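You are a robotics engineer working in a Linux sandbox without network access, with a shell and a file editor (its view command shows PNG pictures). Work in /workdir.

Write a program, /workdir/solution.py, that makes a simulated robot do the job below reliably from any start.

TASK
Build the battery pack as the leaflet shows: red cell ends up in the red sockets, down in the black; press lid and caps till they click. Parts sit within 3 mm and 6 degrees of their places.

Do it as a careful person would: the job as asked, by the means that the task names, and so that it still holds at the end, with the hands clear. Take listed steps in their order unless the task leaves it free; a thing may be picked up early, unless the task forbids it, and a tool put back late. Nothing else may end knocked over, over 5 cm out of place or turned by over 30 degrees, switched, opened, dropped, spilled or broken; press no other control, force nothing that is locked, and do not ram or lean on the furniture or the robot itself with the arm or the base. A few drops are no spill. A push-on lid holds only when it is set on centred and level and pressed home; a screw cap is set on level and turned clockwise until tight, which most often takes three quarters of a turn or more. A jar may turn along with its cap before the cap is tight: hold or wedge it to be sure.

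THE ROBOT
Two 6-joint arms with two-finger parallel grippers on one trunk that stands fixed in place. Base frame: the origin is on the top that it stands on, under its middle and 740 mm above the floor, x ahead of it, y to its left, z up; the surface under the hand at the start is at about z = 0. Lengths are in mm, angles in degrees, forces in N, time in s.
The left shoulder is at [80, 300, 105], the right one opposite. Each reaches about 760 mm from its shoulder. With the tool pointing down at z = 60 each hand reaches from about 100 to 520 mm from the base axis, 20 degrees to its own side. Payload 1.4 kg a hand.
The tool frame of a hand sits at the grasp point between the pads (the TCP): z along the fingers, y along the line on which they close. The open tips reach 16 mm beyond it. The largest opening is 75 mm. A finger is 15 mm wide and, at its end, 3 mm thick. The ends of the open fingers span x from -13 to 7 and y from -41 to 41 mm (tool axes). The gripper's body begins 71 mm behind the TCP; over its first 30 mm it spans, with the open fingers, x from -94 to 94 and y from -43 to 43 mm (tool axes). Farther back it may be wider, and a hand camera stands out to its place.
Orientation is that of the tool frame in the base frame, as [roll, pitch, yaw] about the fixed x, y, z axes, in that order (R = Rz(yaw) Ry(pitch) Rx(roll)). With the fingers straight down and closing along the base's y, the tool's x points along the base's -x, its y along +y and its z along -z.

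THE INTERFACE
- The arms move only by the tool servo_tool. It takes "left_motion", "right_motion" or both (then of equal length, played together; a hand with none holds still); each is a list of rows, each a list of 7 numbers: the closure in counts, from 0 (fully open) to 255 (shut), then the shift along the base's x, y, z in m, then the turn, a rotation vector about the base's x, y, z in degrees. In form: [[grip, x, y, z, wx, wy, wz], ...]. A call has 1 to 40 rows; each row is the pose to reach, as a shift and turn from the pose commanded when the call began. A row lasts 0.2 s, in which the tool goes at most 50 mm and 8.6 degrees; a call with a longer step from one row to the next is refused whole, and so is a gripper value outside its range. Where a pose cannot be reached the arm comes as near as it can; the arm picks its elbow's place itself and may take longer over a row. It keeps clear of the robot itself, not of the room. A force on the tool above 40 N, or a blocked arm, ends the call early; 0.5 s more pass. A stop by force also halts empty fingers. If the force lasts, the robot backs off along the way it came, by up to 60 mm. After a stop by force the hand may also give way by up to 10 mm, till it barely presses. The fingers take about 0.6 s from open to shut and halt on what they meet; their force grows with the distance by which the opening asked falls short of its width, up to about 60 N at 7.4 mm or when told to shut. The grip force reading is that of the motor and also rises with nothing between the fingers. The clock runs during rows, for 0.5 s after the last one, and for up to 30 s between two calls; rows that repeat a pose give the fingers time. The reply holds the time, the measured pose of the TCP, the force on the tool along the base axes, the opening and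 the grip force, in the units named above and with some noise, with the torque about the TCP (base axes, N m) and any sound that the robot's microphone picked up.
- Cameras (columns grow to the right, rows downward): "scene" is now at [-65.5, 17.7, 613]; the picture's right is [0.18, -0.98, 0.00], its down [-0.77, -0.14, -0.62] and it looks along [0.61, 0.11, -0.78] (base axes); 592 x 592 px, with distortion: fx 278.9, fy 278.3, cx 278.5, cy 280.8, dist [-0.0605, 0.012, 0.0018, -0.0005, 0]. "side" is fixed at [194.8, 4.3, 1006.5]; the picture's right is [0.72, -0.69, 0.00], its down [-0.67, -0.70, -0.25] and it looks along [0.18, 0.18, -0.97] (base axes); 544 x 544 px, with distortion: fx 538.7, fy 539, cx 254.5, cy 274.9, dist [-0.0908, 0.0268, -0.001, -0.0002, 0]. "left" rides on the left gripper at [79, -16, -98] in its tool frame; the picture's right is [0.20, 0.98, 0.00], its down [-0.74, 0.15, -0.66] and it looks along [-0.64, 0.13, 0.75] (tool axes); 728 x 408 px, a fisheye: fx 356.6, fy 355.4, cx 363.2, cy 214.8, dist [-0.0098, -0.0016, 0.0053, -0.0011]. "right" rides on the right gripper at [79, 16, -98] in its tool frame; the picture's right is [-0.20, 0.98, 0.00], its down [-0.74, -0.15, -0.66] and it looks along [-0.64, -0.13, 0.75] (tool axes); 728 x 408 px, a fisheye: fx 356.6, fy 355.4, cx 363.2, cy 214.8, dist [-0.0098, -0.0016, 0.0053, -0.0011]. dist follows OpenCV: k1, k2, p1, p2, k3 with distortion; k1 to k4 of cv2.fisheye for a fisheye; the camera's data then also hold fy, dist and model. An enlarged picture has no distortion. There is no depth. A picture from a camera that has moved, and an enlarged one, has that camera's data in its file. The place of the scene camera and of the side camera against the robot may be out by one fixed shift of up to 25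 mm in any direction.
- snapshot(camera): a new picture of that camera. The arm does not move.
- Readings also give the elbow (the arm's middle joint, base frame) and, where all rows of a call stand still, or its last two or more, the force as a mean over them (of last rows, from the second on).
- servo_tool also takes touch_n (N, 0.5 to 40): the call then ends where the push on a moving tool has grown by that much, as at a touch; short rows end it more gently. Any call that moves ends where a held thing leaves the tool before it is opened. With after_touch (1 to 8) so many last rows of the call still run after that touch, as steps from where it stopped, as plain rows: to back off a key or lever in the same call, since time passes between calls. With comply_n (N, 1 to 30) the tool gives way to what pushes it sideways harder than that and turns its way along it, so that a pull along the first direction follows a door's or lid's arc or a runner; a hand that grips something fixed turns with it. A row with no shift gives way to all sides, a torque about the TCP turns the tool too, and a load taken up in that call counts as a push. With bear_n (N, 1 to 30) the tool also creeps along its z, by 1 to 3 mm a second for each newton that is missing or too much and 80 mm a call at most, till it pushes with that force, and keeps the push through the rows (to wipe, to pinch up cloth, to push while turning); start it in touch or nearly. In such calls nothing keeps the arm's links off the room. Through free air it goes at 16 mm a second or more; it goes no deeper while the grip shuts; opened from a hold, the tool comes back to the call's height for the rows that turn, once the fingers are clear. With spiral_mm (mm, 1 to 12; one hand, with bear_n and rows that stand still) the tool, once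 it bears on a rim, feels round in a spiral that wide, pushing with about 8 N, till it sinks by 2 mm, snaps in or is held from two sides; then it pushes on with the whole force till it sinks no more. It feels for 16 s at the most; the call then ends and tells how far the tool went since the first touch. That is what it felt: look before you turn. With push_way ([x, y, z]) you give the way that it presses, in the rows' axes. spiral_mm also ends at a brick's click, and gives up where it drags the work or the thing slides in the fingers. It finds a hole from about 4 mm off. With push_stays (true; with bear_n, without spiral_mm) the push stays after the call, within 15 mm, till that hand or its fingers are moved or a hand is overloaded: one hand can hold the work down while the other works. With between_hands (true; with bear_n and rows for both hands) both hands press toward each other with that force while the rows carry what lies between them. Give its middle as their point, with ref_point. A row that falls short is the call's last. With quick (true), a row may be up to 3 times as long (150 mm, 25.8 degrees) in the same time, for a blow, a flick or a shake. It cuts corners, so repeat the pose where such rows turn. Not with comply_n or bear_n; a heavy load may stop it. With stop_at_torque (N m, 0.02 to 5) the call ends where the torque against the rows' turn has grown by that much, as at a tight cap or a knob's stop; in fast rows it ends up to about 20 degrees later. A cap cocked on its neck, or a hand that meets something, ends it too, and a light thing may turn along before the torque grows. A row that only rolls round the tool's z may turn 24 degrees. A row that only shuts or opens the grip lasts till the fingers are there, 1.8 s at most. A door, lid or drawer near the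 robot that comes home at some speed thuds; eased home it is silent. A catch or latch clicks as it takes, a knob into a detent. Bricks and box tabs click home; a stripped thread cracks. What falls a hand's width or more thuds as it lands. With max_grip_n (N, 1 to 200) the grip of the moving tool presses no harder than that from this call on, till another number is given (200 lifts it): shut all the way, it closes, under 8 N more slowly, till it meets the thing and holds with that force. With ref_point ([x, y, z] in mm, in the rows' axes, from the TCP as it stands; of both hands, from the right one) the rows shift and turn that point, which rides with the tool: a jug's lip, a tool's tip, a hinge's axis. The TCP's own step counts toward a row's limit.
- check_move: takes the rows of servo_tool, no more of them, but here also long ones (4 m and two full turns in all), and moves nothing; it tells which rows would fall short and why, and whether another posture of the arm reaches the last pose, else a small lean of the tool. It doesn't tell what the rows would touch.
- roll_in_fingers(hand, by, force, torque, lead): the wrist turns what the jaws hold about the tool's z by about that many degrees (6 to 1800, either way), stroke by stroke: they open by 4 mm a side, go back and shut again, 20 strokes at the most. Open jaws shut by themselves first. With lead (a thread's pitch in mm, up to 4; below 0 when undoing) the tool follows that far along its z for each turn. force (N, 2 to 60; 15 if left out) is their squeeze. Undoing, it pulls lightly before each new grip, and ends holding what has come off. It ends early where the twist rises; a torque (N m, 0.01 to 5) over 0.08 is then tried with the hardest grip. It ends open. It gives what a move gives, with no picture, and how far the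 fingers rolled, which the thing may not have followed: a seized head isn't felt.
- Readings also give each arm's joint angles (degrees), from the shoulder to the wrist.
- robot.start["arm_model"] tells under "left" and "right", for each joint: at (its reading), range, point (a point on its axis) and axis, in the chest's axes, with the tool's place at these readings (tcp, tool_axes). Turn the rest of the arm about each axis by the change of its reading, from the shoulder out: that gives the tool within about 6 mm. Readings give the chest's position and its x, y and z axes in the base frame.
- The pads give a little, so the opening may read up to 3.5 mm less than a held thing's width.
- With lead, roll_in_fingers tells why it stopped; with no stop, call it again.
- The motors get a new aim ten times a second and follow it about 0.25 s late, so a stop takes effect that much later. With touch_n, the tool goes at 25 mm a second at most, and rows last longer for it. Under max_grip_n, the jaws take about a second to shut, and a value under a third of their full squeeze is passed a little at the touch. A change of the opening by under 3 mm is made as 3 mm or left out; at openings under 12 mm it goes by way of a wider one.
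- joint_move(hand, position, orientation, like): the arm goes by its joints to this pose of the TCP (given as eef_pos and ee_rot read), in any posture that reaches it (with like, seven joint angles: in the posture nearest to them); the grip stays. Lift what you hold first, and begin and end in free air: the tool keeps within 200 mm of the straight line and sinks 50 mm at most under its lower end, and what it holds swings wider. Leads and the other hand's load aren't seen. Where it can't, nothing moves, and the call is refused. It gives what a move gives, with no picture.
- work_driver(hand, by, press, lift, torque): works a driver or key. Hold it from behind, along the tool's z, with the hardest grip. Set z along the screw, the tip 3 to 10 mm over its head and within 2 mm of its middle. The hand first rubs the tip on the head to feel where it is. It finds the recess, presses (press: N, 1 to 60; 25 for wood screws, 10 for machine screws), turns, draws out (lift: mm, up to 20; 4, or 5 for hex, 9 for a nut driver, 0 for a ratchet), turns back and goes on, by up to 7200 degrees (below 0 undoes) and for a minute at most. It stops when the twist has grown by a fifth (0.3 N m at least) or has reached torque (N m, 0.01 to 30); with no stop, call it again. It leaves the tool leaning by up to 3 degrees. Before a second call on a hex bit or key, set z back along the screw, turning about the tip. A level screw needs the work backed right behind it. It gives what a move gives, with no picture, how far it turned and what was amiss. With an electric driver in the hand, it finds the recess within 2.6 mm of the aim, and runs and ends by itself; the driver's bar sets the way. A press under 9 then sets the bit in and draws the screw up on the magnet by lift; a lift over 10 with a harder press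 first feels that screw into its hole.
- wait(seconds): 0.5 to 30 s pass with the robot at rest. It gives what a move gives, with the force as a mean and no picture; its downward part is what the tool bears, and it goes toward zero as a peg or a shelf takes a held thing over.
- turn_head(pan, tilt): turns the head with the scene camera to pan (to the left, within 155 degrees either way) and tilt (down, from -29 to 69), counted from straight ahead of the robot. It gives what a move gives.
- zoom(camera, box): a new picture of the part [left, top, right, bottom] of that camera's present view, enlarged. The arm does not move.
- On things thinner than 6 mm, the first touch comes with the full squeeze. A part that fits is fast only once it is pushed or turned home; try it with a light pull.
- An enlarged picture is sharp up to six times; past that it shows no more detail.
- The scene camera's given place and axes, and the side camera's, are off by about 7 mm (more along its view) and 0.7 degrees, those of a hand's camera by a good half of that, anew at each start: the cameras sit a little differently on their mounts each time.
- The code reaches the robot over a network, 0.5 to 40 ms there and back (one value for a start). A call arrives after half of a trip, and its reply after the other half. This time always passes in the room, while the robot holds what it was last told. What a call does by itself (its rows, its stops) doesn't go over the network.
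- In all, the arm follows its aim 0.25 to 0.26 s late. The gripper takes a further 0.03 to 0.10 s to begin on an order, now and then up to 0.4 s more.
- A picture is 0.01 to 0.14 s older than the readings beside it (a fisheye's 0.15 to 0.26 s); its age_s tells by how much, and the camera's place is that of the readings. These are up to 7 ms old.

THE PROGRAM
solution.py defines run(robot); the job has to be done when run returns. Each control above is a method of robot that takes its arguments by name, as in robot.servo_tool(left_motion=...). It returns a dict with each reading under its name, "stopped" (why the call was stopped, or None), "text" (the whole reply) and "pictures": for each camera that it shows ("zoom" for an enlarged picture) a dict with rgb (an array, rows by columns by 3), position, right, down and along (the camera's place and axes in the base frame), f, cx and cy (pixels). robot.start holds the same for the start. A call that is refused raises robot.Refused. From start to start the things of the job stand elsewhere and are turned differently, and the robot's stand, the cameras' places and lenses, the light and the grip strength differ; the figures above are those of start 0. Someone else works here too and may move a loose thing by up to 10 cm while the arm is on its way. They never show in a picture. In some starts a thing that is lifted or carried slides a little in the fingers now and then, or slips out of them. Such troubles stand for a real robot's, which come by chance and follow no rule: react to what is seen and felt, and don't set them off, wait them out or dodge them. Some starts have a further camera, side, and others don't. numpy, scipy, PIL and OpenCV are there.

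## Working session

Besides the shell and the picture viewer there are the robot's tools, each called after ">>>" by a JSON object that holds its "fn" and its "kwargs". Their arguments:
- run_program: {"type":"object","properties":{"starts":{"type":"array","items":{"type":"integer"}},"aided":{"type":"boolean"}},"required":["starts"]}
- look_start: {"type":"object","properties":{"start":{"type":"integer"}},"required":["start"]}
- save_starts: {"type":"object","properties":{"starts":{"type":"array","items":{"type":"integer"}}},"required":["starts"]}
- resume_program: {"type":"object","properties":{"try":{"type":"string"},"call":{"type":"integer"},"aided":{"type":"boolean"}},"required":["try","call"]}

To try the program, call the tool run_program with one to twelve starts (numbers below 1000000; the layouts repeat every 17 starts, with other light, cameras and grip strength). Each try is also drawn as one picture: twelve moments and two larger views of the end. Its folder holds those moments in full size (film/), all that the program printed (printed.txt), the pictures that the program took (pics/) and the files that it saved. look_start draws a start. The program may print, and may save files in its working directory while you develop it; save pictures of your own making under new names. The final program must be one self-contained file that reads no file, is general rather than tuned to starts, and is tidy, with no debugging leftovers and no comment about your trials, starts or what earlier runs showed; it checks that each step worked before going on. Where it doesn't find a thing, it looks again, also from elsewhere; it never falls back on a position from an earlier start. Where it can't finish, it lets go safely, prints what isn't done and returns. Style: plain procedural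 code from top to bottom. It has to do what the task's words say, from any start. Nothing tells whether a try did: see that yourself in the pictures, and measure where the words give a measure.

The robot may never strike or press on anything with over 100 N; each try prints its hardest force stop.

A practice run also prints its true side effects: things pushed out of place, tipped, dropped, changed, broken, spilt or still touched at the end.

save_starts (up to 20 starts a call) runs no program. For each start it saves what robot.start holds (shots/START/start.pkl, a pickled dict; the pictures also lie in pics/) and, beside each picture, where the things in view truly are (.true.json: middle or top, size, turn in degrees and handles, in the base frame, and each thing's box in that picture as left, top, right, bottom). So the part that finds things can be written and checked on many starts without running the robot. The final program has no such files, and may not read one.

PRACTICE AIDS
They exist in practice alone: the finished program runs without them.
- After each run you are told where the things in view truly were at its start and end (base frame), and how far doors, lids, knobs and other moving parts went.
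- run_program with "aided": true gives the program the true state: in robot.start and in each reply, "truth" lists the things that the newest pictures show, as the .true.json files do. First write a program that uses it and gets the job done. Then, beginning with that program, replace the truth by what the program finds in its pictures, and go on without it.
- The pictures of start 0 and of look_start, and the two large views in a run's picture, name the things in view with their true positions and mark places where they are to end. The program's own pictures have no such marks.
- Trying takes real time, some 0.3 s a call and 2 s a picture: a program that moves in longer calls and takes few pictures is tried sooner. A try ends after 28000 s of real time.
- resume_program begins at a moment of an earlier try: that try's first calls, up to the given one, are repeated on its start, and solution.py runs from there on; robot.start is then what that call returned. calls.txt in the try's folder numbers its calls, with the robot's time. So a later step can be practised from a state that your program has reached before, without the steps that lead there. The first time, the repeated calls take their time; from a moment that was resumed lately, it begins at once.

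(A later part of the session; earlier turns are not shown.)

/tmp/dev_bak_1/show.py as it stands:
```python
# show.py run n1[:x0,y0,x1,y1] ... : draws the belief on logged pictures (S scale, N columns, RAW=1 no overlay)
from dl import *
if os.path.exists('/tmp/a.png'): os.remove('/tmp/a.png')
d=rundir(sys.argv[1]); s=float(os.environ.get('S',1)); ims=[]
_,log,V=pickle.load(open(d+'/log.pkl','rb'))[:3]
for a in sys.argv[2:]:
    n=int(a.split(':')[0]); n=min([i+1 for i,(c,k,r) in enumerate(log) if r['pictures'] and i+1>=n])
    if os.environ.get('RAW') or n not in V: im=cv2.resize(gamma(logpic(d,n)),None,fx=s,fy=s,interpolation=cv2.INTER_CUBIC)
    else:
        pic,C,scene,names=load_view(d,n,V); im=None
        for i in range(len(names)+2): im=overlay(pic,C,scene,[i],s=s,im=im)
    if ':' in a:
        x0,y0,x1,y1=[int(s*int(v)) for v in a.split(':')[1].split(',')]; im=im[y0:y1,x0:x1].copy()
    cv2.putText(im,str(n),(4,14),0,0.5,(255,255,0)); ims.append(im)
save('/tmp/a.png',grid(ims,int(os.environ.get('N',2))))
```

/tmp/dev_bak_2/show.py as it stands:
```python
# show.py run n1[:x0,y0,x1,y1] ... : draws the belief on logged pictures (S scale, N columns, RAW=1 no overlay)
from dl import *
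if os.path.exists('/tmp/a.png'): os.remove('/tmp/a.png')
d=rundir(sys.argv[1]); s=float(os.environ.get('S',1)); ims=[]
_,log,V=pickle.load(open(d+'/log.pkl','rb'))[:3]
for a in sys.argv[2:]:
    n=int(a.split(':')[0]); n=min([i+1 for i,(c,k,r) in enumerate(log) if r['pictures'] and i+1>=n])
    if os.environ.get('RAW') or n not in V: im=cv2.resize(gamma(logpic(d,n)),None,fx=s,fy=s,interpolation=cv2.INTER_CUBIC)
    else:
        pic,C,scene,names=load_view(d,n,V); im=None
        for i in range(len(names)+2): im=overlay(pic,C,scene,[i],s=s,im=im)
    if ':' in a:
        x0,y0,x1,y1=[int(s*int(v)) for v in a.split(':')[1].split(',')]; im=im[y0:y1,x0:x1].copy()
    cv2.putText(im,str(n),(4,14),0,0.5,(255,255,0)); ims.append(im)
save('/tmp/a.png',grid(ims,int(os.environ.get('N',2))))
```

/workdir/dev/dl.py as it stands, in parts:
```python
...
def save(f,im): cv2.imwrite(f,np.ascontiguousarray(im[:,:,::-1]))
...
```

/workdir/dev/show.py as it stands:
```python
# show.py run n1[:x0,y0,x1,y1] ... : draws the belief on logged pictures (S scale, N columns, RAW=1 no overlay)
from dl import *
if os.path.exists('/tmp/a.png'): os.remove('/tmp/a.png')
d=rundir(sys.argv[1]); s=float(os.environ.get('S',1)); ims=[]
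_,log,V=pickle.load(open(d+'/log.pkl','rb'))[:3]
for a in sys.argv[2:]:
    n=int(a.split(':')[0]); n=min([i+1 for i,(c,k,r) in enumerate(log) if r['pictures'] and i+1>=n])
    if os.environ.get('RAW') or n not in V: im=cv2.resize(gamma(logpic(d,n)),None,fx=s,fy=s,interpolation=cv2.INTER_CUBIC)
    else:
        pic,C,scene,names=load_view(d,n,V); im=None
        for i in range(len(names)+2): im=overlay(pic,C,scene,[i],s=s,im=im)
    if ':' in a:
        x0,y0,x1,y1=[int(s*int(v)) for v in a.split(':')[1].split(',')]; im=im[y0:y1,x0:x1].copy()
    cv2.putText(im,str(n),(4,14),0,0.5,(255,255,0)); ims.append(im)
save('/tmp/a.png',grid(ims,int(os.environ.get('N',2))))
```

```bash
cd /workdir/dev; cat pB_job.py
```

```text
# ---------------------------------------------------------------- taking up, setting down, pressing and shoving

RISES = ((60, 0), (40, 30), (0, 60), (0, 40), (30, 0), (0, 20))
FEELING = ((0, 0), (0, 0), (1.3, 0), (-1.3, 0), (0, 1.3), (0, -1.3), (1.6, 1.6), (-1.6, -1.6), (1.6, -1.6), (-1.6, 1.6))
CLICKING, PRESSES = ("lid",) + CAPS, (12, 20, 28, 36, 45, 55, 66, 78)


def spoken(thing):
    return thing["kind"].replace("_", " ")


def known(*things):
    return all(named(thing["name"]) is thing for thing in things)


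def lift_of(thing):
    """How far a thing has to rise to be free of where it stands."""
    low = apply(place_of(thing), SHAPES[thing["kind"]]["points"])[:, 2].min()
    return 12.0 if low < 2.5 else 30.0 if thing["kind"] == "cell" else 24.0


def workable(hand, T, opening, lift, thing):
    """Whether a planned tool pose still does, now that the places are known better."""
    solids = obstacles(hand, (thing["name"],))
    return np.isfinite(ease(hand, T[None], lift, 0.8) + tightness(hand, T[None], opening, lift, solids, -0.2))[0]


def withdraw(hand):
    """Takes the empty hand back from where it worked."""
    near = tool_of(hand) @ shift(0, 0, -30)
    return glide(hand, near, over(hand, near, jaws_of(hand), ((40, 30),) + RISES), step=20.0)


def approach(hand, thing, tool, opening, lift, short=0.0):
    """Takes the hand, looking again and again, to a tool pose at a thing, or so far short above it.
    Gives that pose as it then stands, or None if the hand did not get there."""
    name, grasp = thing["name"], inv(place_of(thing)) @ tool

    def aim(back):
        return shift(0, 0, short) @ place_of(thing) @ grasp @ shift(0, 0, -back)

    if abs(jaws_of(hand) - opening) > 1.5:
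        set_jaws(hand, opening)
    high, sighted = over(hand, aim(30), opening, RISES), bool(thing["seat"] or thing["failures"])
    if not travel(hand, postures(hand, high)[0]):
        trace("not travelled", name)
        return None
    for back in (None, 30, 16):
        arrived = back is None or (glide(hand, aim(back), step=20.0) and np.linalg.norm(force_on(hand)) < 16)
        sighted |= bool(arrived and look(hand, name)[name])
        if not sighted and known(thing):
            sighted = thing["sure"] = bool(look_from_head(place_of(thing)[:3, 3], 60, name)[name])
        distance, degrees = gap(aim(0), tool) if known(thing) else (np.inf, 0)
        if not (arrived and thing["sure"] and distance < 40 and degrees < 25
                and workable(hand, place_of(thing) @ grasp, opening, lift, thing)):
            trace("not seen or not workable", name, arrived, sighted, distance, degrees, state=True)
            if back:
                glide(hand, high)
            return None
    trace("before touching", name, state=True)
    if settle(hand, aim(16), 0.8) and glide(hand, aim(0), step=5.0, touch_n=20.0):
        return place_of(thing) @ grasp
    withdraw(hand)
    return None


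def take_up(move):
    """Grips a thing and lifts it. Tells whether it is in the hand."""
    hand, thing, grasp, lift = move["hand"], move["thing"], move["grasp"], move["start"]["lift"]
    opening = move["width"] + PICK_PLAY
    thing["T"] = inv(frame_of(thing["on"])) @ move["at"]
    if approach(hand, thing, move["at"] @ grasp, opening, lift) is None:
        return False
    set_jaws(hand, 0)
    if not -4.5 < jaws_of(hand) - move["width"] < 2:
        trace("bad width", jaws_of(hand), move["width"])
        set_jaws(hand, opening)
        withdraw(hand)
        forget(thing)
        look(hand)
        return False
    note_grip(hand, thing, move["width"], grasp)
    return glide(hand, shift(0, 0, lift) @ tool_of(hand), step=10.0) and still_held(hand)


def note_grip(hand, thing, width, grasp):
    """The pads centre and square what they grip, and may shift it a little along themselves."""
    hand_over(thing, hand)
    thing.update(seat=None, width=width)
    NOW["fitting"] = None
    H = np.eye(len(BELIEF["cov"]))[BELIEF["rows"][thing["name"]]]
    loosen(thing, variances(0.3, 4, 0.3, 5, 0.7, 5))
    axis = thing["T"][:3, :3] @ grasp[:3, 1]
    middle = apply(thing["T"], apply(grasp, [0, 0, PAD_END]))
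    H = inv(lever(shift(*middle))) @ lever(shift(*thing["T"][:3, 3])) @ H
    info = np.diag([0, 1 / 0.2 ** 2, 0, 1 / 0.5 ** 2, 0, 1 / 0.5 ** 2])
    correct(H, info, info @ np.r_[0, -middle[1], 0, np.degrees(np.cross(axis, EY))])


def let_go(thing):
    """Lowers a held thing by feel alone, where it is if there is room or else onto a free spot, and opens the jaws."""
    hand, opening = thing["on"], min(thing["width"] + 2 * PICK_PLAY, 75)
    points = apply(place_of(thing), SKINS[thing["kind"]]["points"])
    down = shift(0, 0, -points[:, 2].min())
    low = down @ tool_of(hand)
    free = min(distances(apply(down, points)[None], 0.0, obstacles(hand))[0], bench_room(points).min() - 20) > 3
    move = None if free and workable(hand, low, opening, 8, thing) else plan_aside(thing)
    if move:
        aside = move["to"] @ move["grasp"]
        arrived = travel(hand, postures(hand, over(hand, aside, jaws_of(hand), ((0, 70), (0, 40), (0, 20))))[0])
        low = aside if arrived else shift(0, 0, -tool_of(hand)[2, 3]) @ tool_of(hand)
    glide(hand, low, step=5.0, touch_n=18.0)
    forget(thing)
    set_jaws(hand, opening)
    withdraw(hand)


def still_held(hand):
    """Whether the jaws are still as wide as what they took. What has slipped and caught again is put down."""
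    thing = held_by(hand)
    if thing and jaws_of(hand) < thing["width"] - 6:
        print("The %s slipped in the %s hand." % (spoken(thing), hand))
        drive(hand, [], still=6)
        if jaws_of(hand) > 0.5:
            let_go(thing)
        else:
            forget(thing)
    return held_by(hand) is not None


def lower(hand, aim, sink):
    """Lowers the held thing from just over its place. Tells whether it got all the way in."""
    up = max(sink - 6.0, -2.0)
    while True:
        arrived = glide(hand, shift(0, 0, up) @ aim, step=4.0, touch_n=22.0)
        left = tool_of(hand)[2, 3] - aim[2, 3]
        trace("lower", round(up, 1), "left", round(left, 1), force_on(hand))
        if not arrived or up < -5 or (up < 0 and left < 1.5) or left - up > (4 if force_on(hand)[2] > 10 else 6):
            return left < (2.5 if sink else 6.0)
        up = -1.5 if left < sink - 4 and up > 0 else up - 4


def line_up(hand, thing, base, height, aim, thorough):
    """Looks at the held thing and at what it goes on, from a height over its place. Tells whether both are where they should be."""
    things = [t for t in (thing, base) if t]
    names = [t["name"] for t in things]
    if height is not None and not (settle(hand, aim(height)) and still_held(hand)):
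        return False
    loosen(thing, SLIPPED / 250)
    verdicts = look(hand, *names)
    if height is not None and base and known(base) and (thorough or not all(verdicts[name] for name in names)):
        look_from_head(place_of(thing)[:3, 3], 40 + SHAPES[thing["kind"]]["radius"], *names)
    if verdicts[names[0]] is False:
        loosen(thing, SLIPPED)
    return known(*things) and verdicts[names[0]] is not False


def set_down(move):
    """Puts the held thing in its place, lets go and draws back. Tells whether it sits there."""
    hand, goal, thing = move["hand"], move["goal"], move["thing"]
    base, sink = named(goal.get("base")), goal["sink"]
    NOW["fitting"] = thing["name"] if goal.get("seat") and thing["kind"] in CLICKING else None
    local, opening = inv(frame_of(goal.get("base"))) @ move["to"], thing["width"] + goal["play"]

    def aim(up=0.0):
        return shift(0, 0, up) @ frame_of(goal.get("base")) @ local @ inv(thing["T"])

    def ready(height):
        thorough = thing["kind"] not in ("cell", "bridge") or height == sink + 3
        return line_up(hand, thing, base, height, aim, thorough) and workable(hand, aim(), opening, goal["lift"], thing)

    high = over(hand, aim(goal["lift"]), jaws_of(hand), ((0, 40), (0, 25), (25, 10), (0, 12)))
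    if not (travel(hand, postures(hand, high)[0]) and still_held(hand) and ready(None)):
        trace("not ready high", thing["name"], state=True)
        return False
    placed, felt = False, 0
    for x, y in (FEELING if base else FEELING[:2]) if ready(goal["lift"]) else ():
        if not ready(sink + 3) or not settle(hand, shift(x, y, 0) @ aim(sink + 3)):
            break
        trace("before lowering", thing["name"], np.sqrt(np.diag(doubt(thing["name"], goal.get("base"), place_of(thing)))), state=True)
        placed, felt = (lower(hand, shift(x, y, 0) @ aim(), sink) and still_held(hand)) or thing["clicked"], felt + 1
        if placed or not glide(hand, aim(sink + 3), step=6.0):
            break
        loosen(thing, SLIPPED / 10)
    if not placed:
        trace("not placed", thing["name"], state=True)
        glide(hand, shift(0, 0, goal["lift"]) @ tool_of(hand), high, step=10.0)
        thing.update(failures=thing["failures"] + 2 * (felt > 2), sense=0.0)
        return False
    hand_over(thing, goal.get("base"))
    enlist(thing["name"], variances([0.7] * 3, [1.5] * 3))
    local = local @ inv(move["to"]) @ move["rest"]
    thing.update(T=local, seat=goal["seat"] if thing["clicked"] else None)
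    drive(hand, [blend(ARMS[hand]["read"], ARMS[hand]["aim"], 0.25)], still=0)
    set_jaws(hand, opening)
    withdraw(hand)
    return sits(hand, thing, base, local, goal.get("seat"))


def sits(hand, thing, base, local, seat):
    """Checks by eye that a thing that was let go is where it was put, and only then counts its seat as filled."""
    names, middle = [t["name"] for t in (thing, base) if t], place_of(thing)[:3, 3]
    for attempt in range(3 if seat else 1):
        verdict = inspect(thing) if attempt == 2 else (look_from_head(middle, 90, *names) if attempt else look(hand, *names))[names[0]]
        if not known(thing):
            return False
        off = misfit(thing, frame_of(thing["on"]) @ local)
        trace("after release", thing["name"], verdict, round(off, 2), state=True)
        if verdict and off < 0.8:
            break
    if verdict is False and not thing["clicked"]:
        forget(thing)
    elif seat and (off < 1 or thing["clicked"]):
        thing.update(seat=seat, sure=True, T=local if thing["kind"] in CAPS else thing["T"])
    elif seat:
        hand_over(thing, None)
    return thing["seat"] == seat and known(thing)


def press(thing):
    """Presses a seated thing with the shut fingertips, ever harder, till it clicks. Tells whether it did."""
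    hand, tool = plan_press(thing) or (None, None)
    tool = hand and approach(hand, thing, tool, 0.0, 8, 4.0)
    if tool is None:
        return thing["clicked"]
    NOW["fitting"] = thing["name"]
    glide(hand, tool, step=2.0)
    for force in PRESSES[:5 + 2 * thing["failures"]]:
        stopped = drive(hand, [bearing(hand, tool, force)], step=4.0)["stopped"]
        trace("pressing", force, force_on(hand), tool_of(hand)[:3, 3] - tool[:3, 3], int(thing["clicked"]), state=True)
        if stopped or thing["clicked"]:
            break
    glide(hand, tool, shift(0, 0, 8) @ tool, step=8.0)
    withdraw(hand)
    look(hand, thing["name"], "holder")
    return thing["clicked"]


def shove(move):
    """Slides a thing over the bench, and looks for it anew. Tells whether the hand made the whole stroke."""
    hand, thing, opening, slide = move["hand"], move["thing"], move["opening"], move["slide"]
    tool = approach(hand, thing, move["tool"], opening, 8, 0.0 if opening else 5.0)
    if tool is None:
        return False
    SHOVED_FROM.append(place_of(thing)[:2, 3])
    way = [shift(*share * slide) @ tool for share in np.linspace(0, 1, int(np.linalg.norm(slide) / 12) + 1)]
    if opening:
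        set_jaws(hand, 0)
        done = glide(hand, *[shift(0, 0, 2) @ T for T in way], way[-1], step=10.0)
        set_jaws(hand, opening)
    else:
        for T in way:
            done = not drive(hand, [bearing(hand, T, 9.0)], step=6.0, still=0)["stopped"] and tool_of(hand)[2, 3] > T[2, 3] - 5
            trace("dragging", tool_of(hand)[:3, 3] - T[:3, 3], thing["name"], state=True)
            if not done:
                break
        glide(hand, shift(0, 0, max(T[2, 3] - tool_of(hand)[2, 3], 0) + 8) @ tool_of(hand), step=8.0)
    withdraw(hand)
    forget(thing)
    look(hand)
    trace("after shove", thing["name"], state=True)
    return done


# ---------------------------------------------------------------- the job

def unclicked():
    return [thing for thing in THINGS + ASIDE if thing["seat"] and thing["kind"] in CLICKING and not thing["clicked"]]


def in_hand():
    return next((thing for thing in THINGS if thing["on"] in HANDS), None)


def start_at(thing):
    return station(thing["kind"], place_of(thing), lift_of(thing), PICK_PLAY, 2.0 * thing["failures"], thing=thing)


def plan_aside(thing):
    """The move that sets a thing down on a free spot of the bench."""
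    for fine in (False, True):
        spots = [stop for stop in stopovers(thing, fine) if "base" not in stop]
        move = spots and plan(thing["kind"], [start_at(thing)], spots, fine=fine)
        if move:
            return move
    return None


def best_move(things, seats):
    """The best move toward setting one of these things, all of one kind, in one of the places, the far ones first."""
    holder, held, kind = place_of(named("holder")), in_hand(), things[0]["kind"]
    starts = [start_at(thing) for thing in things]
    foot = FOOT[held["on"] if held else min(HANDS, key=lambda hand: np.linalg.norm(FOOT[hand] - holder[:3, 3]))]
    away = np.array([np.linalg.norm((holder @ seat["T"])[:3, 3] - foot) for seat in seats])
    goals = [station(kind, holder @ seat["T"], seat["sink"] + 8, DROP_PLAY, cost, seat=seat["name"], sink=seat["sink"], base="holder")
             for seat, cost in zip(seats, np.minimum((away.max() - away) / 15, 3))]
    move = plan(kind, starts, goals) or plan(kind, starts, goals, fine=True)
    for fine in (False, True):
        if move is None or move["cost"] > (25 if fine else 14):
            move = cheapest([move] + [plan(kind, [start], goals, stopovers(start["thing"], fine), fine) for start in starts])
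    if held:
        return move or plan_aside(held)
    stuck = [move["thing"]] * (move["thing"]["failures"] > 2) if move else [thing for thing in things if not plan_aside(thing)]
    stuck = [thing for thing in stuck if lift_of(thing) < 20]
    return cheapest(map(plan_shove, stuck)) or move or cheapest(plan_rake(thing) for thing in stuck if kind in ROUND)


def next_move(seats):
    held, kinds = in_hand(), [seat["kind"] for seat in seats]
    if held and (held["failures"] > 2 or held["kind"] not in kinds):
        return plan_aside(held)
    loose = [held] if held else [t for t in THINGS if t["kind"] in kinds and not t["seat"]]
    for kind in dict.fromkeys(t["kind"] for t in sorted(loose, key=lambda t: (t["failures"] > 4, kinds.index(t["kind"])))):
        move = best_move([t for t in loose if t["kind"] == kind], [seat for seat in seats if seat["kind"] == kind])
        if move:
            return move
    return None


def carry_out(move):
    thing = move["thing"]
    trace("MOVE", move["hand"], thing["name"], thing["on"], place_of(thing)[:3, 3], *(("slide", move["slide"], "tilt", round(angle(-EZ, move["tool"][:3, 2]))) if "slide" in move else ("->", move["goal"].get("seat") or move["goal"].get("base"), move["to"][:3, 3], "tilt", round(angle(-EZ, (move["at"] @ move["grasp"])[:3, 2])), round(angle(-EZ, (move["to"] @ move["grasp"])[:3, 2])), "grasp", move["grasp"][:3, 3])))
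    worked = shove(move) if "slide" in move else set_down(move) if thing["on"] in HANDS else take_up(move)
    if not worked and in_hand():
        drive(move["hand"], [], still=4)
        still_held(move["hand"])
    thing["failures"] = 0 if worked else thing["failures"] + 1
    NOW["setbacks"] += not worked


def search():
    scan_round()
    peek_round()


def steps_done():
    filled = [thing["seat"] for thing in THINGS + ASIDE if thing["clicked"] or thing["kind"] not in CLICKING]
    return [step for step in SEATS if all(seat["name"] in filled for seat in step)]


def work():
    """Goes on step by step till all is done and checked, or till nothing has come of many tries."""
    tries, missed, done, checked = 0, sum(map(lacking, KIT)), 0, len(steps_done())
    while tries < 24:
        trace("state", keep=True)
        doubtful, free = [thing for thing in THINGS if not thing["sure"]], not in_hand()
        if not named("holder") or (free and not doubtful and sum(map(lacking, KIT)) > missed):
            search()
            missed, tries = sum(map(lacking, KIT)), tries + 2
        elif free and doubtful:
            make_sure(doubtful[0])
        elif free and len(steps_done()) > checked:
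            check_step(steps_done()[-1])
            checked = len(steps_done())
        elif unclicked():
            thing = unclicked()[0]
            trace("MOVE press", thing["name"])
            thing["failures"] = 0 if press(thing) else thing["failures"] + 1
            if thing["failures"] > 2 and known(thing):
                thing.update(seat=None, failures=0)
        elif open_seats():
            move = next_move(open_seats())
            if move:
                carry_out(move)
            else:
                search()
                tries += 6
        else:
            break
        missed, checked = min(missed, sum(map(lacking, KIT))), min(checked, len(steps_done()))
        filled = sum(bool(thing["seat"]) + thing["clicked"] for thing in THINGS + ASIDE)
        tries, NOW["setbacks"] = (0, 0) if filled > done else (tries + 1, NOW["setbacks"])
        done = max(done, filled)


def finish():
    """Lets go of what is still held, takes the hands away and tells how things stand."""
    if in_hand():
        let_go(in_hand())
    for hand in HANDS:
        park(hand)
    filled = [thing["seat"] for thing in THINGS + ASIDE]
    undone = [seat["name"] for step in SEATS for seat in step if seat["name"] not in filled]
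    undone += ["click of the " + spoken(thing) for thing in unclicked()]
    print("Not done: " + "; ".join(undone) + "." if undone else "The pack is built.")


def run(robot):
    ROBOT.update(robot=robot, head=robot.start["head pan, tilt"])
    begin(robot.start)
    fold_arms()
    find_in(picture("scene"), ["leaflet"], 0.25)
    spread_arms()
    try:
        scan_round()
        get_bearings()
        peek_round()
        work()
    except robot.Refused as refusal:
        print("The robot refused a call:", refusal)
    finish()
```

```bash
cd /workdir/dev; cat t30.py; cat tr.sh; ./tr.sh 028_start221 605 640 "" 200 | head -70
```

```text
# t30.py run name n... : crops round a thing, raw and with the belief
from dl import *
d=rundir(sys.argv[1]); _,log,V=pickle.load(open(d+'/log.pkl','rb'))[:3]; ims=[]
for n in map(int,sys.argv[3:]):
    n=min(k for k in V if k>=n)
    pic,C,scene,names=load_view(d,n,V); i=names.index(sys.argv[2]); T=scene[i][1]; P=apply(inv(C)@T,scene[i][0]['middle'])
    u=project(pic,P); h=int(1.5*scene[i][0]['radius']*pic['f']/np.linalg.norm(P)); s=max(1,int(110/h))
    for im in (cv2.resize(gamma(pic['rgb'],0.5),None,fx=s,fy=s,interpolation=cv2.INTER_CUBIC),overlay(pic,C,scene,[i],s=s)):
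        if len(ims)%2:
            o=(project(pic,apply(inv(C)@T,[0,0,-11]))*s).astype(int); cv2.circle(im,tuple(map(int,o)),3,(255,0,255),-1)
        im=np.pad(im,((h*s,h*s),(h*s,h*s),(0,0))); x,y=(u*s).astype(int); im=cv2.resize(im[y:y+2*h*s,x:x+2*h*s],(220,220)); cv2.putText(im,str(n),(4,14),0,0.5,(255,255,0)); ims.append(im)
save('/tmp/a.png',grid(ims,6))
#!/bin/bash
# tr.sh run from to [grep pattern] [width]
f=$(ls -d ../runs/$1*/ | head -1)trace.txt
awk -v a=$2 -v b=$3 '/^\[/{n=substr($1,2)+0} n>=a && n<=b' $f | grep -E "${4:-.}" | sed -E 's/np.float64//g; s/array//g; s/ +/ /g; s/\[ /[/g; s/ \]/]/g' | cut -c1-${5:-190}
[605] drive right rows 3 off [0.12 0.05 0.11] [0.71 0.39 0.26] F [-0.6 -0.3 -2.1] w 28.2 
[606] drive right rows 6 off [0.19 0.18 0.05] [0. 0.92 0.66] F [-0.1 -1. 1.] w 28.2 {'touch_n': 20.0} 
[607] drive right rows 8 off [-0.19 -0.12 0.2] [-0.2 1.32 0.56] F [1. -2.8 -0.1] w 17.3 {'max_grip_n': 30.0} 
[608] drive right rows 4 off [-0.12 -0.07 0.05] [0.07 0.54 0.24] F [0.3 0.3 -1.5] w 17.3 
[608] plan red_cap rounds 577 moves 1 cost 6.7 [0.0, 6.7]
[608] MOVE right red_cap right [225.57 -73.29 20.7] -> red cap at (-107, -18) [431.24 82.51 36.73] tilt 30 60 grasp [-11.59 -0.03 9.34]
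[608] route right attempts 25 faults 13 ends [10.63 16.92]
[610] drive right rows 42 off [-0.23 -0.47 -0.01] [0.58 -0.65 1.38] F [-2.2 0.1 0.] w 17.3 
[611] picture right None [5.05 0.08 0.24]
[611] fingers ('share 0.50 count 73 surprise 5', ([-0.52, -0.07, 0.17, -0.02, -0.04, -0.13]))
[611] sight holder share 0.63 count 335 surprise 15 spread 2.6 [-3.83 -1.01 0.6 -0.87 0.69 -0.3]
[611] sight lid share 0.50 count 34 surprise 10 spread 1.0 [-1.34 1.14 -1.01 -0.15 0.12 -0.01]
[611] sight rack share 0.76 count 89 surprise 3 spread 1.4 [-0.09 0.4 0.59 0.23 -0.18 0.14]
[611] sight bridge 3 share 0.35 count 44 surprise 0 spread 1.1 [-0.65 0.22 0.12 0.09 -0.07 0.04]
[611] absent? bridge 3 0.41 0.38
[611] sight bridge share 0.47 count 18 surprise 0 spread 1.3 [-0.53 0.14 0.01 0.01 -0. 0.01]
[611] sight bridge 4 share 0.57 count 15 surprise 0 spread 1.5 [-0.49 0.12 -0.18 -0.1 -0.03 0.02]
[611] sight bridge 2 share 0.55 count 16 surprise 0 spread 1.8 [-0.16 0.06 -0.09 -0.11 -0.06 -0.]
[611] again red_cap 0.46 2 ((0.45), ([-0.04, -0.03, 0.86, 0.67, -1.35, 0.]))
[611] sight red_cap share 0.46 count 26 surprise 2 spread 1.6 [-0.05 -0. 0.75 0.66 -0.33 0.]
[612] drive right rows 5 off [-0.02 0.09 0.02] [1.16 0.43 1.07] F [-4.4 -3.4 0.] w 17.3 
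[613] drive right rows 3 off [-0.35 0.24 -0.14] [-0.82 0.09 -1.26] F [3.7 1.5 -0.8] w 17.3 
[614] drive right rows 3 off [-0.09 -0.02 -0.09] [-0.34 0.55 -0.81] F [0. -1.1 -2.] w 17.3 
[615] drive right rows 3 off [-0.08 -0.01 -0.07] [-0.29 0.58 -0.79] F [0.7 -0.7 -2.4] w 17.3 
[616] picture right None [5.03 0.08 0.24]
[616] fingers ('share 0.39 count 94 surprise 6', ([-0.46, 0.03, 0.22, -0.09, 0.02, -0.14]))
[616] again holder 0.45 9 ((0.45), ([-0.17, 0.75, 1.3 , -0.02, 0.09, -0.02]))
[616] sight holder share 0.45 count 346 surprise 9 spread 1.0 [-0.12 0.72 1.31 -0.03 0.08 -0.02]
[616] sight lid share 0.92 count 19 surprise 3 spread 0.8 [-0.16 0.82 -0.14 -0.21 -0.05 0.07]
[616] sight rack share 0.74 count 67 surprise 6 spread 1.2 [-0.24 1.05 -0.01 0.13 0.08 0.21]
[616] sight bridge 3 share 0.52 count 29 surprise 4 spread 0.9 [-0.59 0.62 0.31 0.32 0.09 -0.08]
[616] sight bridge share 0.45 count 22 surprise 2 spread 1.1 [-0.31 0.31 0.29 0.22 0.05 0.03]
[616] again red_cap 0.38 0 ((0.38), ([0.51, -0.09, 0.08, -0.41, -0.82, -0.]))
[616] sight red_cap share 0.38 count 26 surprise 0 spread 1.5 [0.44 -0.09 0.02 -0.34 -0.24 -0.]
[616] absent? red_cap 0.37 0.75
[617] picture scene [260.45 190.7 360.45 290.7] [4.99 0.09 0.27]
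[617] sight lid share 0.86 count 222 surprise 10 spread 1.0 [-0.31 0.62 -0.96 -0.57 0.06 -0.1]
[617] sight holder share 0.79 count 357 surprise 0 spread 0.8 [-0.03 0.11 0.11 -0.02 -0.02 0.01]
[617] sight bridge share 0.75 count 72 surprise 1 spread 2.7 [-0.13 -0.57 -0.92 0.03 0.06 0.03]
[617] sight bridge 3 share 0.76 count 70 surprise 0 spread 2.7 [-0.14 -0.41 -0.65 0.07 0.12 0.03]
[617] not placed red_cap
 TRUTH red_cap err [-0.9 1.2 0.1] true [433.0, 84.0, 52.0] tilt 1
[618] drive right rows 7 off [-0.11 -0.22 -0.04] [1.13 1.44 2.2] F [2.9 2.1 0.3] w 17.3 
[619] drive right rows 4 off [-0.11 -0.22 -0.04] [1.13 1.44 2.1] F [2.4 2.2 -0.5] w 17.3 
[619] plan red_cap rounds 577 moves 1 cost 7.4 [0.0, 7.4]
[619] MOVE right red_cap right [423.96 64.53 78.78] -> red cap at (-107, -18) [431.26 82.28 36.74] tilt 60 60 grasp [-11.33 -0.01 8.72]
[619] route right attempts 0 faults 0 ends [15.23 16.65]
[620] drive right rows 4 off [-0.02 0.04 0.1] [0.79 0.31 0.92] F [0.5 -0.1 0.2] w 17.3 
[621] picture right None [5.04 0.08 0.24]
[621] fingers ('share 0.54 count 74 surprise 5', ([-0.53, -0.07, 0.18, -0.03, -0.04, -0.11]))
[621] sight holder share 0.65 count 335 surprise 2 spread 1.0 [-0.69 -0.2 -0.54 -0. 0.06 -0.08]
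[621] sight lid share 0.55 count 32 surprise 7 spread 0.8 [-0.58 0.77 -0.75 -0.03 0.1 0.06]
[621] sight rack share 0.75 count 94 surprise 2 spread 1.3 [-0.74 0.08 0.04 0.28 -0.08 0.08]
[621] sight bridge 3 share 0.32 count 42 surprise 0 spread 1.0 [-0.6 0.3 -0.18 0.04 -0.07 0.01]
[621] absent? bridge 3 0.47 0.4
[621] sight bridge share 0.43 count 19 surprise 0 spread 1.2 [-0.68 0.41 -0.07 -0.07 -0.15 -0.01]
[621] again red_cap 0.42 0 ((0.42), ([0.37, -0.11, 0.2 , 0.61, -0.5 , 0.]))
[621] sight red_cap share 0.42 count 26 surprise 0 spread 3.9 [0.41 -0.11 0.22 0.54 -0.64 0.]
[621] sight board share 0.31 count 26 surprise 3 spread 2.3 [-1. 1.21 -0.19 -0.02 -0. -0.]
[622] drive right rows 5 off [0.06 -0.05 -0.02] [-1. -1.15 1.27] F [-5.3 -3.8 -0.6] w 17.3 
[623] drive right rows 3 off [-0.06 -0.26 -0.03] [-0.87 0.36 0.51] F [1.3 -0.7 1.9] w 17.3 
[624] drive right rows 3 off [-0.21 0.01 0.01] [0.14 -0.14 0.31] F [-2.6 -2.4 0.3] w 17.3 
[625] drive right rows 3 off [0.25 0.08 0.04] [0.64 -0.43 -0.4] F [-0.2 0.2 1.] w 17.3 
[626] picture right None [5.03 0.08 0.24]
[626] fingers ('share 0.41 count 92 surprise 6', ([-0.47, -0. , 0.2 , -0.09, 0.01, -0.15]))
[626] again holder 0.45 2 ((0.46), ([-0.89, 0.34, -0.16, 0. , 0.03, -0.06]))
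[626] sight holder share 0.45 count 352 surprise 2 spread 0.9 [-0.77 0.27 -0.2 -0.02 0.03 -0.01]
[626] sight lid share 0.92 count 19 surprise 3 spread 0.8 [-0.25 0.46 -0.43 -0.08 0. 0.08]
[626] sight rack share 0.59 count 67 surprise 2 spread 1.1 [-0.09 0.53 0.03 0.06 -0.16 0.11]
[626] sight bridge 3 share 0.36 count 29 surprise 1 spread 0.9 [-0.41 0.22 0.08 0.23 -0.05 -0.]
```

```bash
cd /workdir/dev; cat p3_fit.py
```

```text
# ---------------------------------------------------------------- fitting shapes to pictures
# A scene is a list of (shape, pose in the world). Colours are brightness and two tints, as logarithms
# and relative to the bench top.

COLOURS = np.array([
    [-0.03, 0.0, 0.0, 0.22, 0.035, 0.06],
    [-0.88, -0.06, -0.20, 0.30, 0.045, 0.08],
    [-1.35, -0.06, -0.20, 0.30, 0.06, 0.09],
    [-0.75, 0.84, 0.30, 0.32, 0.19, 0.13],
    [-0.83, -0.55, -0.37, 0.32, 0.20, 0.11],
    [-0.37, 0.16, 0.71, 0.32, 0.07, 0.20],
    [-0.40, 0.59, 0.45, 0.30, 0.13, 0.14],
    [-0.85, -0.60, -0.08, 0.35, 0.20, 0.09],
    [-0.35, -0.03, -0.14, 0.50, 0.04, 0.07],
    [-0.40, 0.09, 0.38, 0.50, 0.09, 0.18],
    [-0.32, 0.26, 0.28, 0.32, 0.08, 0.09],
    [-1.20, -0.05, -0.18, 0.35, 0.06, 0.10],
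    [0.14, -0.03, -0.115, 0.24, 0.03, 0.055],
    [-0.80, 0.0, -0.05, 0.28, 0.30, 0.30],
    [-0.60, 0.0, 0.0, 0.80, 0.30, 0.40]])
TINTS = np.array([[1 / 3, 1, 0.5], [1 / 3, -1, 0.5], [1 / 3, 0, -1]], np.float32)


def tints(rgb):
    return np.log(np.asarray(rgb, np.float32) + 6) @ TINTS


def likeness(colours, paint):
    """How well colours go with the given paints, from 0 to 1."""
    c = COLOURS[paint]
    return np.exp(-0.25 * np.sum(((colours - c[..., :3]) / c[..., 3:]) ** 2, -1))


def sample(image, pixels):
    p = pixels.reshape(pixels.shape[0], -1, 2).astype(np.float32)
    out = cv2.remap(image, p[..., 0], p[..., 1], cv2.INTER_LINEAR, borderMode=cv2.BORDER_REPLICATE)
    return out.reshape(pixels.shape[:-1] + image.shape[2:])


def in_picture(pic, pixels, border=4):
    h, w = pic["rgb"].shape[:2]
    ok = np.all((pixels > border) & (pixels < [w - 1 - border, h - 1 - border]), -1)
    if pic.get("model") == "fisheye":
        ok &= np.hypot(pixels[..., 0] - w / 2, pixels[..., 1] - h / 2) < 0.5 * w - border
    return ok


def cast(scene, origin, directions):
    """For each ray: distance, paint and number of the body that it meets (the bench top is -1), and the face's normal."""
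    down = directions[:, 2] < -1e-3
    depth = np.where(down, -origin[2] / np.where(down, directions[:, 2], -1), 1e5)
    paint = np.where(down, PAINT["table"], PAINT["any"])
    body = np.full(len(depth), -1)
    normal = np.tile(EZ, (len(depth), 1))
    for number, (form, T) in enumerate(scene):
        o, all_d = (origin - T[:3, 3]) @ T[:3, :3], directions @ T[:3, :3]
        c = form["middle"] - o
        near = np.flatnonzero(c @ c - np.maximum(all_d @ c, 0) ** 2 < form["radius"] ** 2)
        if not len(near):
            continue
        d = all_d[near]
        for s in form["solids"]:
            c = s["middle"] - o
            k = np.flatnonzero(c @ c - np.maximum(d @ c, 0) ** 2 < s["radius"] ** 2)
            if not len(k):
                continue
            slope = d[k] @ s["faces"][:, :3].T
            t = -(s["faces"][:, :3] @ o + s["faces"][:, 3]) / np.where(np.abs(slope) < 1e-9, 1e-9, slope)
            enter = np.where(slope < 0, t, -np.inf)
            face = enter.argmax(1)
            first, k = enter.max(1), near[k]
            hit = (first <= np.where(slope >= 0, t, np.inf).min(1)) & (first > 0) & (first < depth[k])
            k = k[hit]
            depth[k], paint[k], body[k] = first[hit], s["paint"], number
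            normal[k] = s["faces"][face[hit], :3] @ T[:3, :3].T
    return depth, paint, body, normal


def develop(pic, white):
    """Adds to a picture its colours relative to that of the bench top."""
    pic["fine"] = cv2.GaussianBlur(pic["rgb"].astype(np.float32), (0, 0), 0.7)
    pic["white"], pic["colours"] = white, tints(pic["fine"]) - white.astype(np.float32)
    return pic


def visible_edges(pic, C, scene, movers, most=500):
    """Points on the movers' edges that the camera should see, with the paint on either side."""
    eye, view, found = C[:3, 3], inv(C), []
    for number in movers:
        form, T = scene[number]
        e = form["edges"]
        to_eye = apply(inv(T), eye) - e[:, :3]
        a, b = np.sum(e[:, 6:9] * to_eye, 1) > 0, np.sum(e[:, 9:12] * to_eye, 1) > 0
        e = e[(a != b) | (a & b & (np.sum(e[:, 6:9] * e[:, 9:12], 1) < 0.6))]
        found.append(np.c_[apply(T, e[:, :3]), e[:, 3:6] @ T[:3, :3].T, np.full(len(e), number)])
    e = np.vstack(found)
    P = apply(view, e[:, :3])
    px = project(pic, P)
    along = (project(pic, apply(view, e[:, :3] + 0.1 * e[:, 3:6])) - px) * 10
    scale = pic["f"] / np.linalg.norm(P, axis=1)
    keep = np.flatnonzero(in_picture(pic, px) & (P[:, 2] > 5) & (np.linalg.norm(along, axis=1) > 0.25 * scale))
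    keep = keep[np.unique(np.floor(px[keep] / 3) @ [1, 4096], return_index=True)[1]]
    keep = keep[np.random.default_rng(0).permutation(len(keep))[:2 * most]]
    if not len(keep):
        return None
    e, px, n = e[keep], px[keep], unit(along[keep]) @ [[0, 1], [-1, 0]]
    d = rays(pic, np.vstack([px - 1.5 * n, px + 1.5 * n, px])) @ C[:3, :3].T
    depth, paint, body, normal = (v.reshape((3, -1) + v.shape[1:]) for v in cast(scene, eye, d))
    distance = np.linalg.norm(e[:, :3] - eye, axis=1)
    flip = depth[0] > depth[1]
    own = body[:2] == e[:, 6]
    hidden = np.any(~np.isin(body[:2], movers) & (depth[:2] < distance - 6), 0)
    shade = (paint[0] == paint[1]) & (np.sum(normal[0] * normal[1], 1) < 0.6)
    ok = (depth[2] > distance - 0.8) & own.any(0) & ~hidden & ((paint[0] != paint[1]) | shade)
    flip = np.where(own[0] == own[1], flip, own[1])
    edges = dict(P=e[:, :3], px=px, n=np.where(flip[:, None], -n, n), inside=np.where(flip, paint[1], paint[0]),
                 outside=np.where(flip, paint[0], paint[1]), body=e[:, 6].astype(int))
    ok = np.flatnonzero(ok)[:most]
    return {k: v[ok] for k, v in edges.items()} if len(ok) >= 8 else None


def pixel_slopes(pic, C, F, P):
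    """How pixels move with a small twist, about frame F, of what they show."""
    local, M = apply(inv(F), P), inv(C) @ F
    px = project(pic, apply(M, local))
    return np.stack([(project(pic, apply(M @ twist(v), local)) - px) / 0.02 for v in 0.02 * np.eye(6)], -1)


def contrast(edges):
    """Weights for the colour step at each edge, and its expected size."""
    a, b = COLOURS[edges["inside"]], COLOURS[edges["outside"]]
    step = a[:, :3] - b[:, :3]
    weight = step / [0.25, 0.12, 0.14] ** np.array(2.0)
    size = np.sqrt(np.sum(weight * step, 1))
    return weight / np.maximum(size, 1e-6)[:, None], size


def rough_search(pic, edges, J, cov, rounds=4, draws=300):
    """The likeliest twist within a broad prior, by drawing many and narrowing down."""
    rng = np.random.default_rng(1)
    weight, size = contrast(edges)
    k = np.flatnonzero((size > 1.2) & (edges["inside"] != PAINT["any"]) & (edges["outside"] != PAINT["any"]))[:160]
    if len(k) < 6:
        return np.zeros(6), 0.0
    px, n, J, weight, size = edges["px"][k], edges["n"][k], J[k], weight[k], size[k]
    values, vectors = np.linalg.eigh(cov)
    root = vectors * np.sqrt(np.maximum(values, 0))
    mean, spread, best, top = np.zeros(6), np.eye(6), np.zeros(6), 0.0
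    for _ in range(rounds):
        u = rng.multivariate_normal(mean, spread, draws)
        u[0] = best
        moved = np.einsum("nij,dj->dni", J, u @ root.T)
        width = np.clip(0.3 * np.median(np.sqrt(np.sum(moved.var(0), -1))), 2.0, 5.0)
        inner, outer = sample(pic["colours"], px + moved - width * n), sample(pic["colours"], px + moved + width * n)
        fits = np.clip(np.sum((inner - outer) * weight, -1) / (0.6 * size), -0.3, 1)
        fits *= (0.25 + 0.75 * likeness(inner, edges["inside"][k])) * (0.6 + 0.4 * likeness(outer, edges["outside"][k]))
        score = (fits * in_picture(pic, px + moved)).mean(1) - 0.002 * np.sum(u * u, 1)
        order = np.argsort(-score)[:max(12, draws // 20)]
        best, top = u[order[0]], score[order[0]]
        mean = 0.5 * (best + u[order].mean(0))
        spread = 0.8 * (u[order] - mean).T @ (u[order] - mean) / len(order) + 0.1 * spread
    return root @ best, top


def find_edges(pic, edges, px, reach):
    """For each edge point: how far along its normal the picture shows that edge, and how clearly."""
    steps = np.arange(-reach - 2.5, reach + 2.51, 0.5)
    line = px[:, None] + edges["n"][:, None] * steps[:, None]
    side = edges["n"][:, None] @ [[0, 1], [-1, 0]]
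    rgb = (sample(pic["fine"], line - side) + sample(pic["fine"], line) + sample(pic["fine"], line + side)) / 3
    colours = tints(rgb) - pic["white"]
    weight, size = contrast(edges)
    step = colours[:, :-10] - colours[:, 10:]
    step = 0.3 * step + 0.7 * (colours[:, 3:-7] - colours[:, 7:-3]) * 1.5
    unknown = (size < 0.7) | (edges["inside"] == PAINT["any"]) | (edges["outside"] == PAINT["any"])
    strength = np.where(unknown[:, None], np.linalg.norm(step / [0.25, 0.12, 0.14], axis=-1),
                        np.sum(step * weight[:, None], -1))
    clear = np.clip(strength / np.where(unknown, 1.5, np.clip(0.6 * size, 0.8, 4.0))[:, None], 0, None)
    fits = ((0.2 + 0.8 * likeness(colours[:, :-10], edges["inside"][:, None]) ** 0.5)
            * (0.6 + 0.4 * likeness(colours[:, 10:], edges["outside"][:, None]) ** 0.5))
    rows = np.arange(len(px))
    at = np.argmax(np.sqrt(clear) * fits * np.exp(-0.3 * (steps[5:-5] / reach) ** 2), 1)
    slope = np.einsum("nsk,nk->ns", rgb[:, 3:-5] - rgb[:, 5:-3], unit(rgb[rows, at + 2] - rgb[rows, at + 8]))
    slope = np.c_[slope[:, 0], slope, slope[:, -1]]
    near = np.abs(np.arange(slope.shape[1]) - (at + 2)[:, None]) <= 2
    near[:, [0, -1]] = False
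    peak = np.argmax(np.where(near, slope, -1e9), 1)
    a, b, c = slope[rows, peak - 1], slope[rows, peak], slope[rows, peak + 1]
    offset = steps[0] + 0.5 * (peak + 3 + np.clip(0.5 * (c - a) / np.maximum(2 * b - a - c, 1e-3), -1, 1))
    trust = np.clip((clear[rows, at] - 0.2) / 0.5, 0, 1) * np.clip(fits[rows, at] / 0.6, 0, 1)
    trust *= (b >= np.maximum(a, c)) * in_picture(pic, px)
    return offset, trust, unknown


def fit(pic, C, scene, movers, F, cov, search=True):
    """Moves the movers as one until the edges of the first lie on the picture's. The twist is about frame F and has
    the prior covariance cov. Gives the twist, its information matrix and the share of edges that were found."""
    scene, start, v = list(scene), [scene[i][1] for i in movers], np.zeros(6)
    stiffness, sight = np.linalg.inv(cov + 1e-8 * np.eye(6)), unit(F[:3, 3] - C[:3, 3])
    for stage, reaches in enumerate(((), (5, 3.5), (2.5, 2))):
        if stage == 0 and not search:
            continue
        now = shift(*-sight * (sight @ F[:3, :3] @ v[:3])) @ F @ twist(v)  # what hides what is judged at the believed depth
        for i, T in zip(movers, start):
            scene[i] = (scene[i][0], now @ inv(F) @ T)
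        edges = visible_edges(pic, C, scene, movers[:1] if stage else movers)
        if edges is None:
            return None
        J = pixel_slopes(pic, C, now, edges["P"])
        if stage == 0:
            v = rough_search(pic, edges, J, cov)[0]
            continue
        local, A = apply(inv(now), edges["P"]), np.einsum("ni,nij->nj", edges["n"], J)
        for reach in reaches:
            offset, trust, unknown = find_edges(pic, edges, project(pic, apply(inv(C) @ F @ twist(v), local)), reach)
            dv = np.zeros(6)
            for tolerance in np.array([0.8, 0.5, 0.35, 0.3]) * reach:
                w = trust * np.where(unknown, 0.4, 1.0) / (1 + ((offset - A @ dv) / tolerance) ** 2) ** 2
                w *= 4.0 * min(1.0, 40 / max(w.sum(), 1))
                info = A.T @ (A * w[:, None])
                dv = np.linalg.solve(info + stiffness, A.T @ (w * offset) - stiffness @ v)
            v = v + dv
    left = offset - A @ dv
    found = trust * (np.abs(left) < 1.2)
    count = np.where(unknown, 0.15, 1.0)
    return dict(twist=v, info=info, pull=A.T @ (w * left), share=found @ count / count.sum(), count=count.sum(),
                edges=edges, left=left, found=found, move=F @ twist(v) @ inv(F))
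```

```bash
cd /workdir/dev; export OMP_NUM_THREADS=1; python t30.py 028_start221 red_cap 611 616 621 626 ; python - <<'E'
from PIL import Image
a=Image.open('/tmp/a.png'); a.save('/tmp/b.png')
E
S=1 N=2 python show.py 028_start221 616 617
```

```text
(no output)
```

View /tmp/a.png

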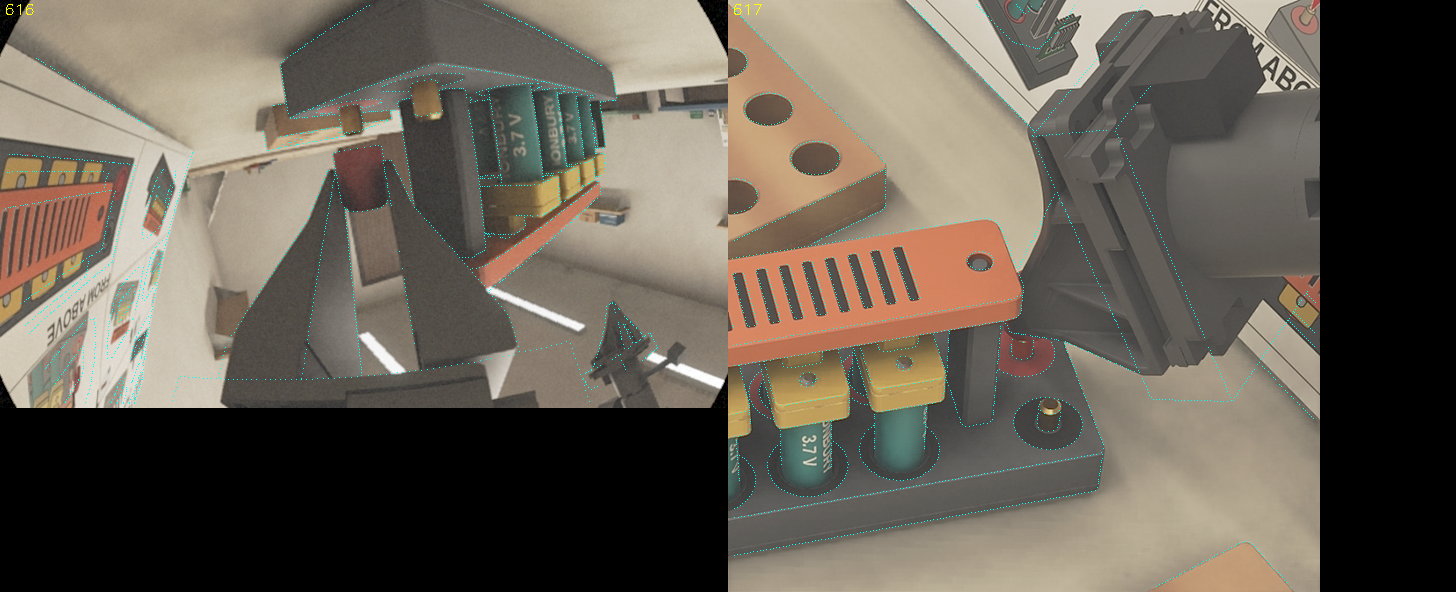

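View /tmp/b.png

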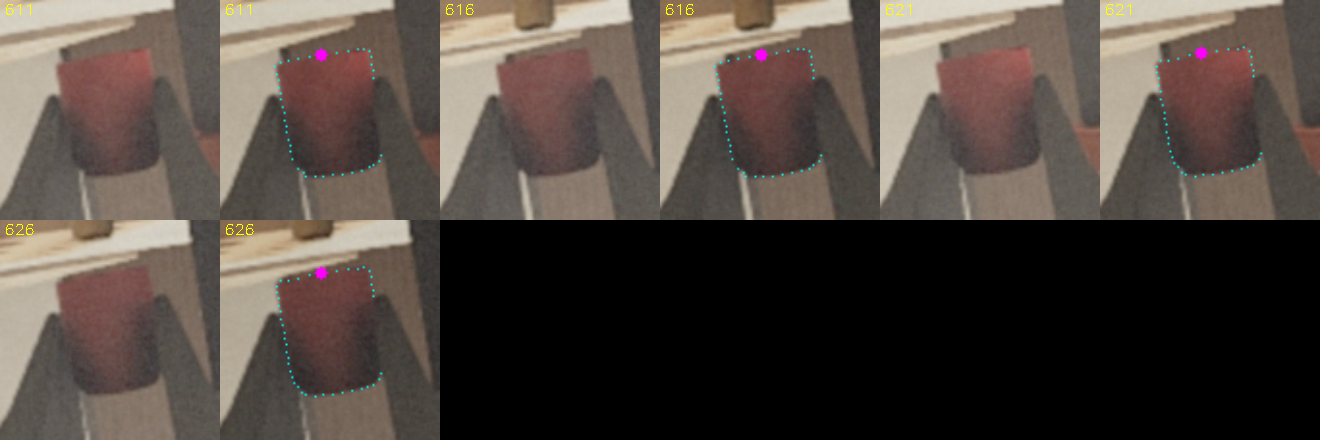

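```bash
cd /workdir/dev; export OMP_NUM_THREADS=1; grep -n "absent?" ../runs/028_*/trace.txt | awk '{split($0,a,"absent\\? "); print a[2]}' | awk '{n=NF; own=$(n-1); oth=$n; if (own<0.4 && oth>own+0.2) print}' | sort | uniq -c | sort -k2 | head -70; ./tr.sh 028_start206 505 530 "MOVE|not |sight bridge 4|again bridge 4|absent\? bridge 4|TRUTH bridge 4" 200; ./tr.sh 028_start227 485 500 "MOVE|not |sight bridge 3|again bridge 3|absent\? bridge 3|TRUTH bridge 3|lower" 200
```

```text
      2 cell 5 0.28 0.84
      1 red_cap 0.31 0.97
      1 red_cap 0.34 0.73
      1 red_cap 0.35 0.72
      1 red_cap 0.36 0.72
      1 red_cap 0.37 0.75
      1 red_cap 0.38 0.65
      2 red_cap 0.38 0.97
      1 red_cap 0.39 0.98
[507] sight bridge 4 share 0.95 count 89 surprise 2 spread 1.5 [-0.64 -0.58 0.01 -0.21 0.07 -0.12]
[509] sight bridge 4 share 0.94 count 103 surprise 2 spread 1.1 [-0.46 -0.13 0.11 -0.31 0.08 -0.11]
[511] sight bridge 4 share 0.90 count 109 surprise 3 spread 1.0 [-0.1 0.02 0.6 -0.34 0.02 -0.09]
 TRUTH bridge 4 err [-6. 1.2 -0.9] true [316.0, -134.0, 12.0] tilt 0
[514] MOVE left bridge 4 left [320.4 -134.88 12.1] -> bridge at (-17, 0) [354.1 250.14 63.06] tilt 30 30 grasp [-0. 4.99 31.88]
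[514] not ready high bridge 4
 TRUTH bridge 4 err [-5.8 1.2 -0.9] true [317.0, -136.0, 24.0] tilt 0
[515] MOVE left bridge 4 left [320.55 -134.98 12.22] -> bridge at (-17, 0) [354.1 250.14 63.06] tilt 31 30 grasp [-0. 4.99 31.88]
[515] not ready high bridge 4
 TRUTH bridge 4 err [-5.7 1.1 -0.8] true [317.0, -136.0, 24.0] tilt 0
[516] MOVE left bridge 4 left [320.55 -134.98 12.22] -> bridge at (-17, 0) [354.1 250.14 63.06] tilt 31 30 grasp [-0. 4.99 31.88]
[516] not ready high bridge 4
 TRUTH bridge 4 err [-5.7 1.1 -0.8] true [317.0, -136.0, 24.0] tilt 0
[517] MOVE left bridge 4 left [320.55 -134.98 12.22] -> None [375. 495. 0.] tilt 31 30 grasp [-0. 4.99 31.88]
[522] sight bridge 4 share 0.85 count 112 surprise 2 spread 1.0 [0.01 -0.73 -0.01 -0.49 -0.1 -0.1]
[527] sight bridge 4 share 0.82 count 110 surprise 0 spread 0.9 [-0.03 -0.12 0.01 -0.02 0.11 0.15]
[488] sight bridge 3 share 0.58 count 59 surprise 2 spread 1.6 [-0.29 1.92 -0.09 0.66 0.01 0.13]
[489] sight bridge 3 share 0.87 count 122 surprise 39 spread 2.6 [-1.1 -4.88 1.92 -1.24 -0.22 -0.57]
[489] sight bridge 3 share 0.88 count 119 surprise 39 spread 2.6 [-1.04 -4.86 1.85 -1.24 -0.2 -0.57]
[493] before lowering bridge 3 [0.32 0.85 0.37 0.54 0.3 0.3]
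 TRUTH bridge 3 err [-1.2 5.1 -0.1] true [304.0, 21.0, 87.0] tilt 2 | bridge 4 err [0.1 -7.1 -0.9] true [685.0, -45.0, 12.0] tilt 0
[494] lower 3.0 left 10.6 [-0.3 2.7 6.8]
[495] not placed bridge 3
 TRUTH bridge 3 err [-1.5 5.3 0.] true [306.0, 19.0, 87.0] tilt 2 | bridge 4 err [0.1 -7.1 -0.9] true [685.0, -45.0, 12.0] tilt 0
[497] MOVE left bridge 3 left [316.48 22.27 106.23] -> None [240. -180. 0.] tilt 49 50 grasp [1.17 24.67 17.23]
[500] sight bridge 3 share 0.68 count 49 surprise 1 spread 1.6 [-0.17 0.41 -0.16 0.46 0.4 0.26]
```

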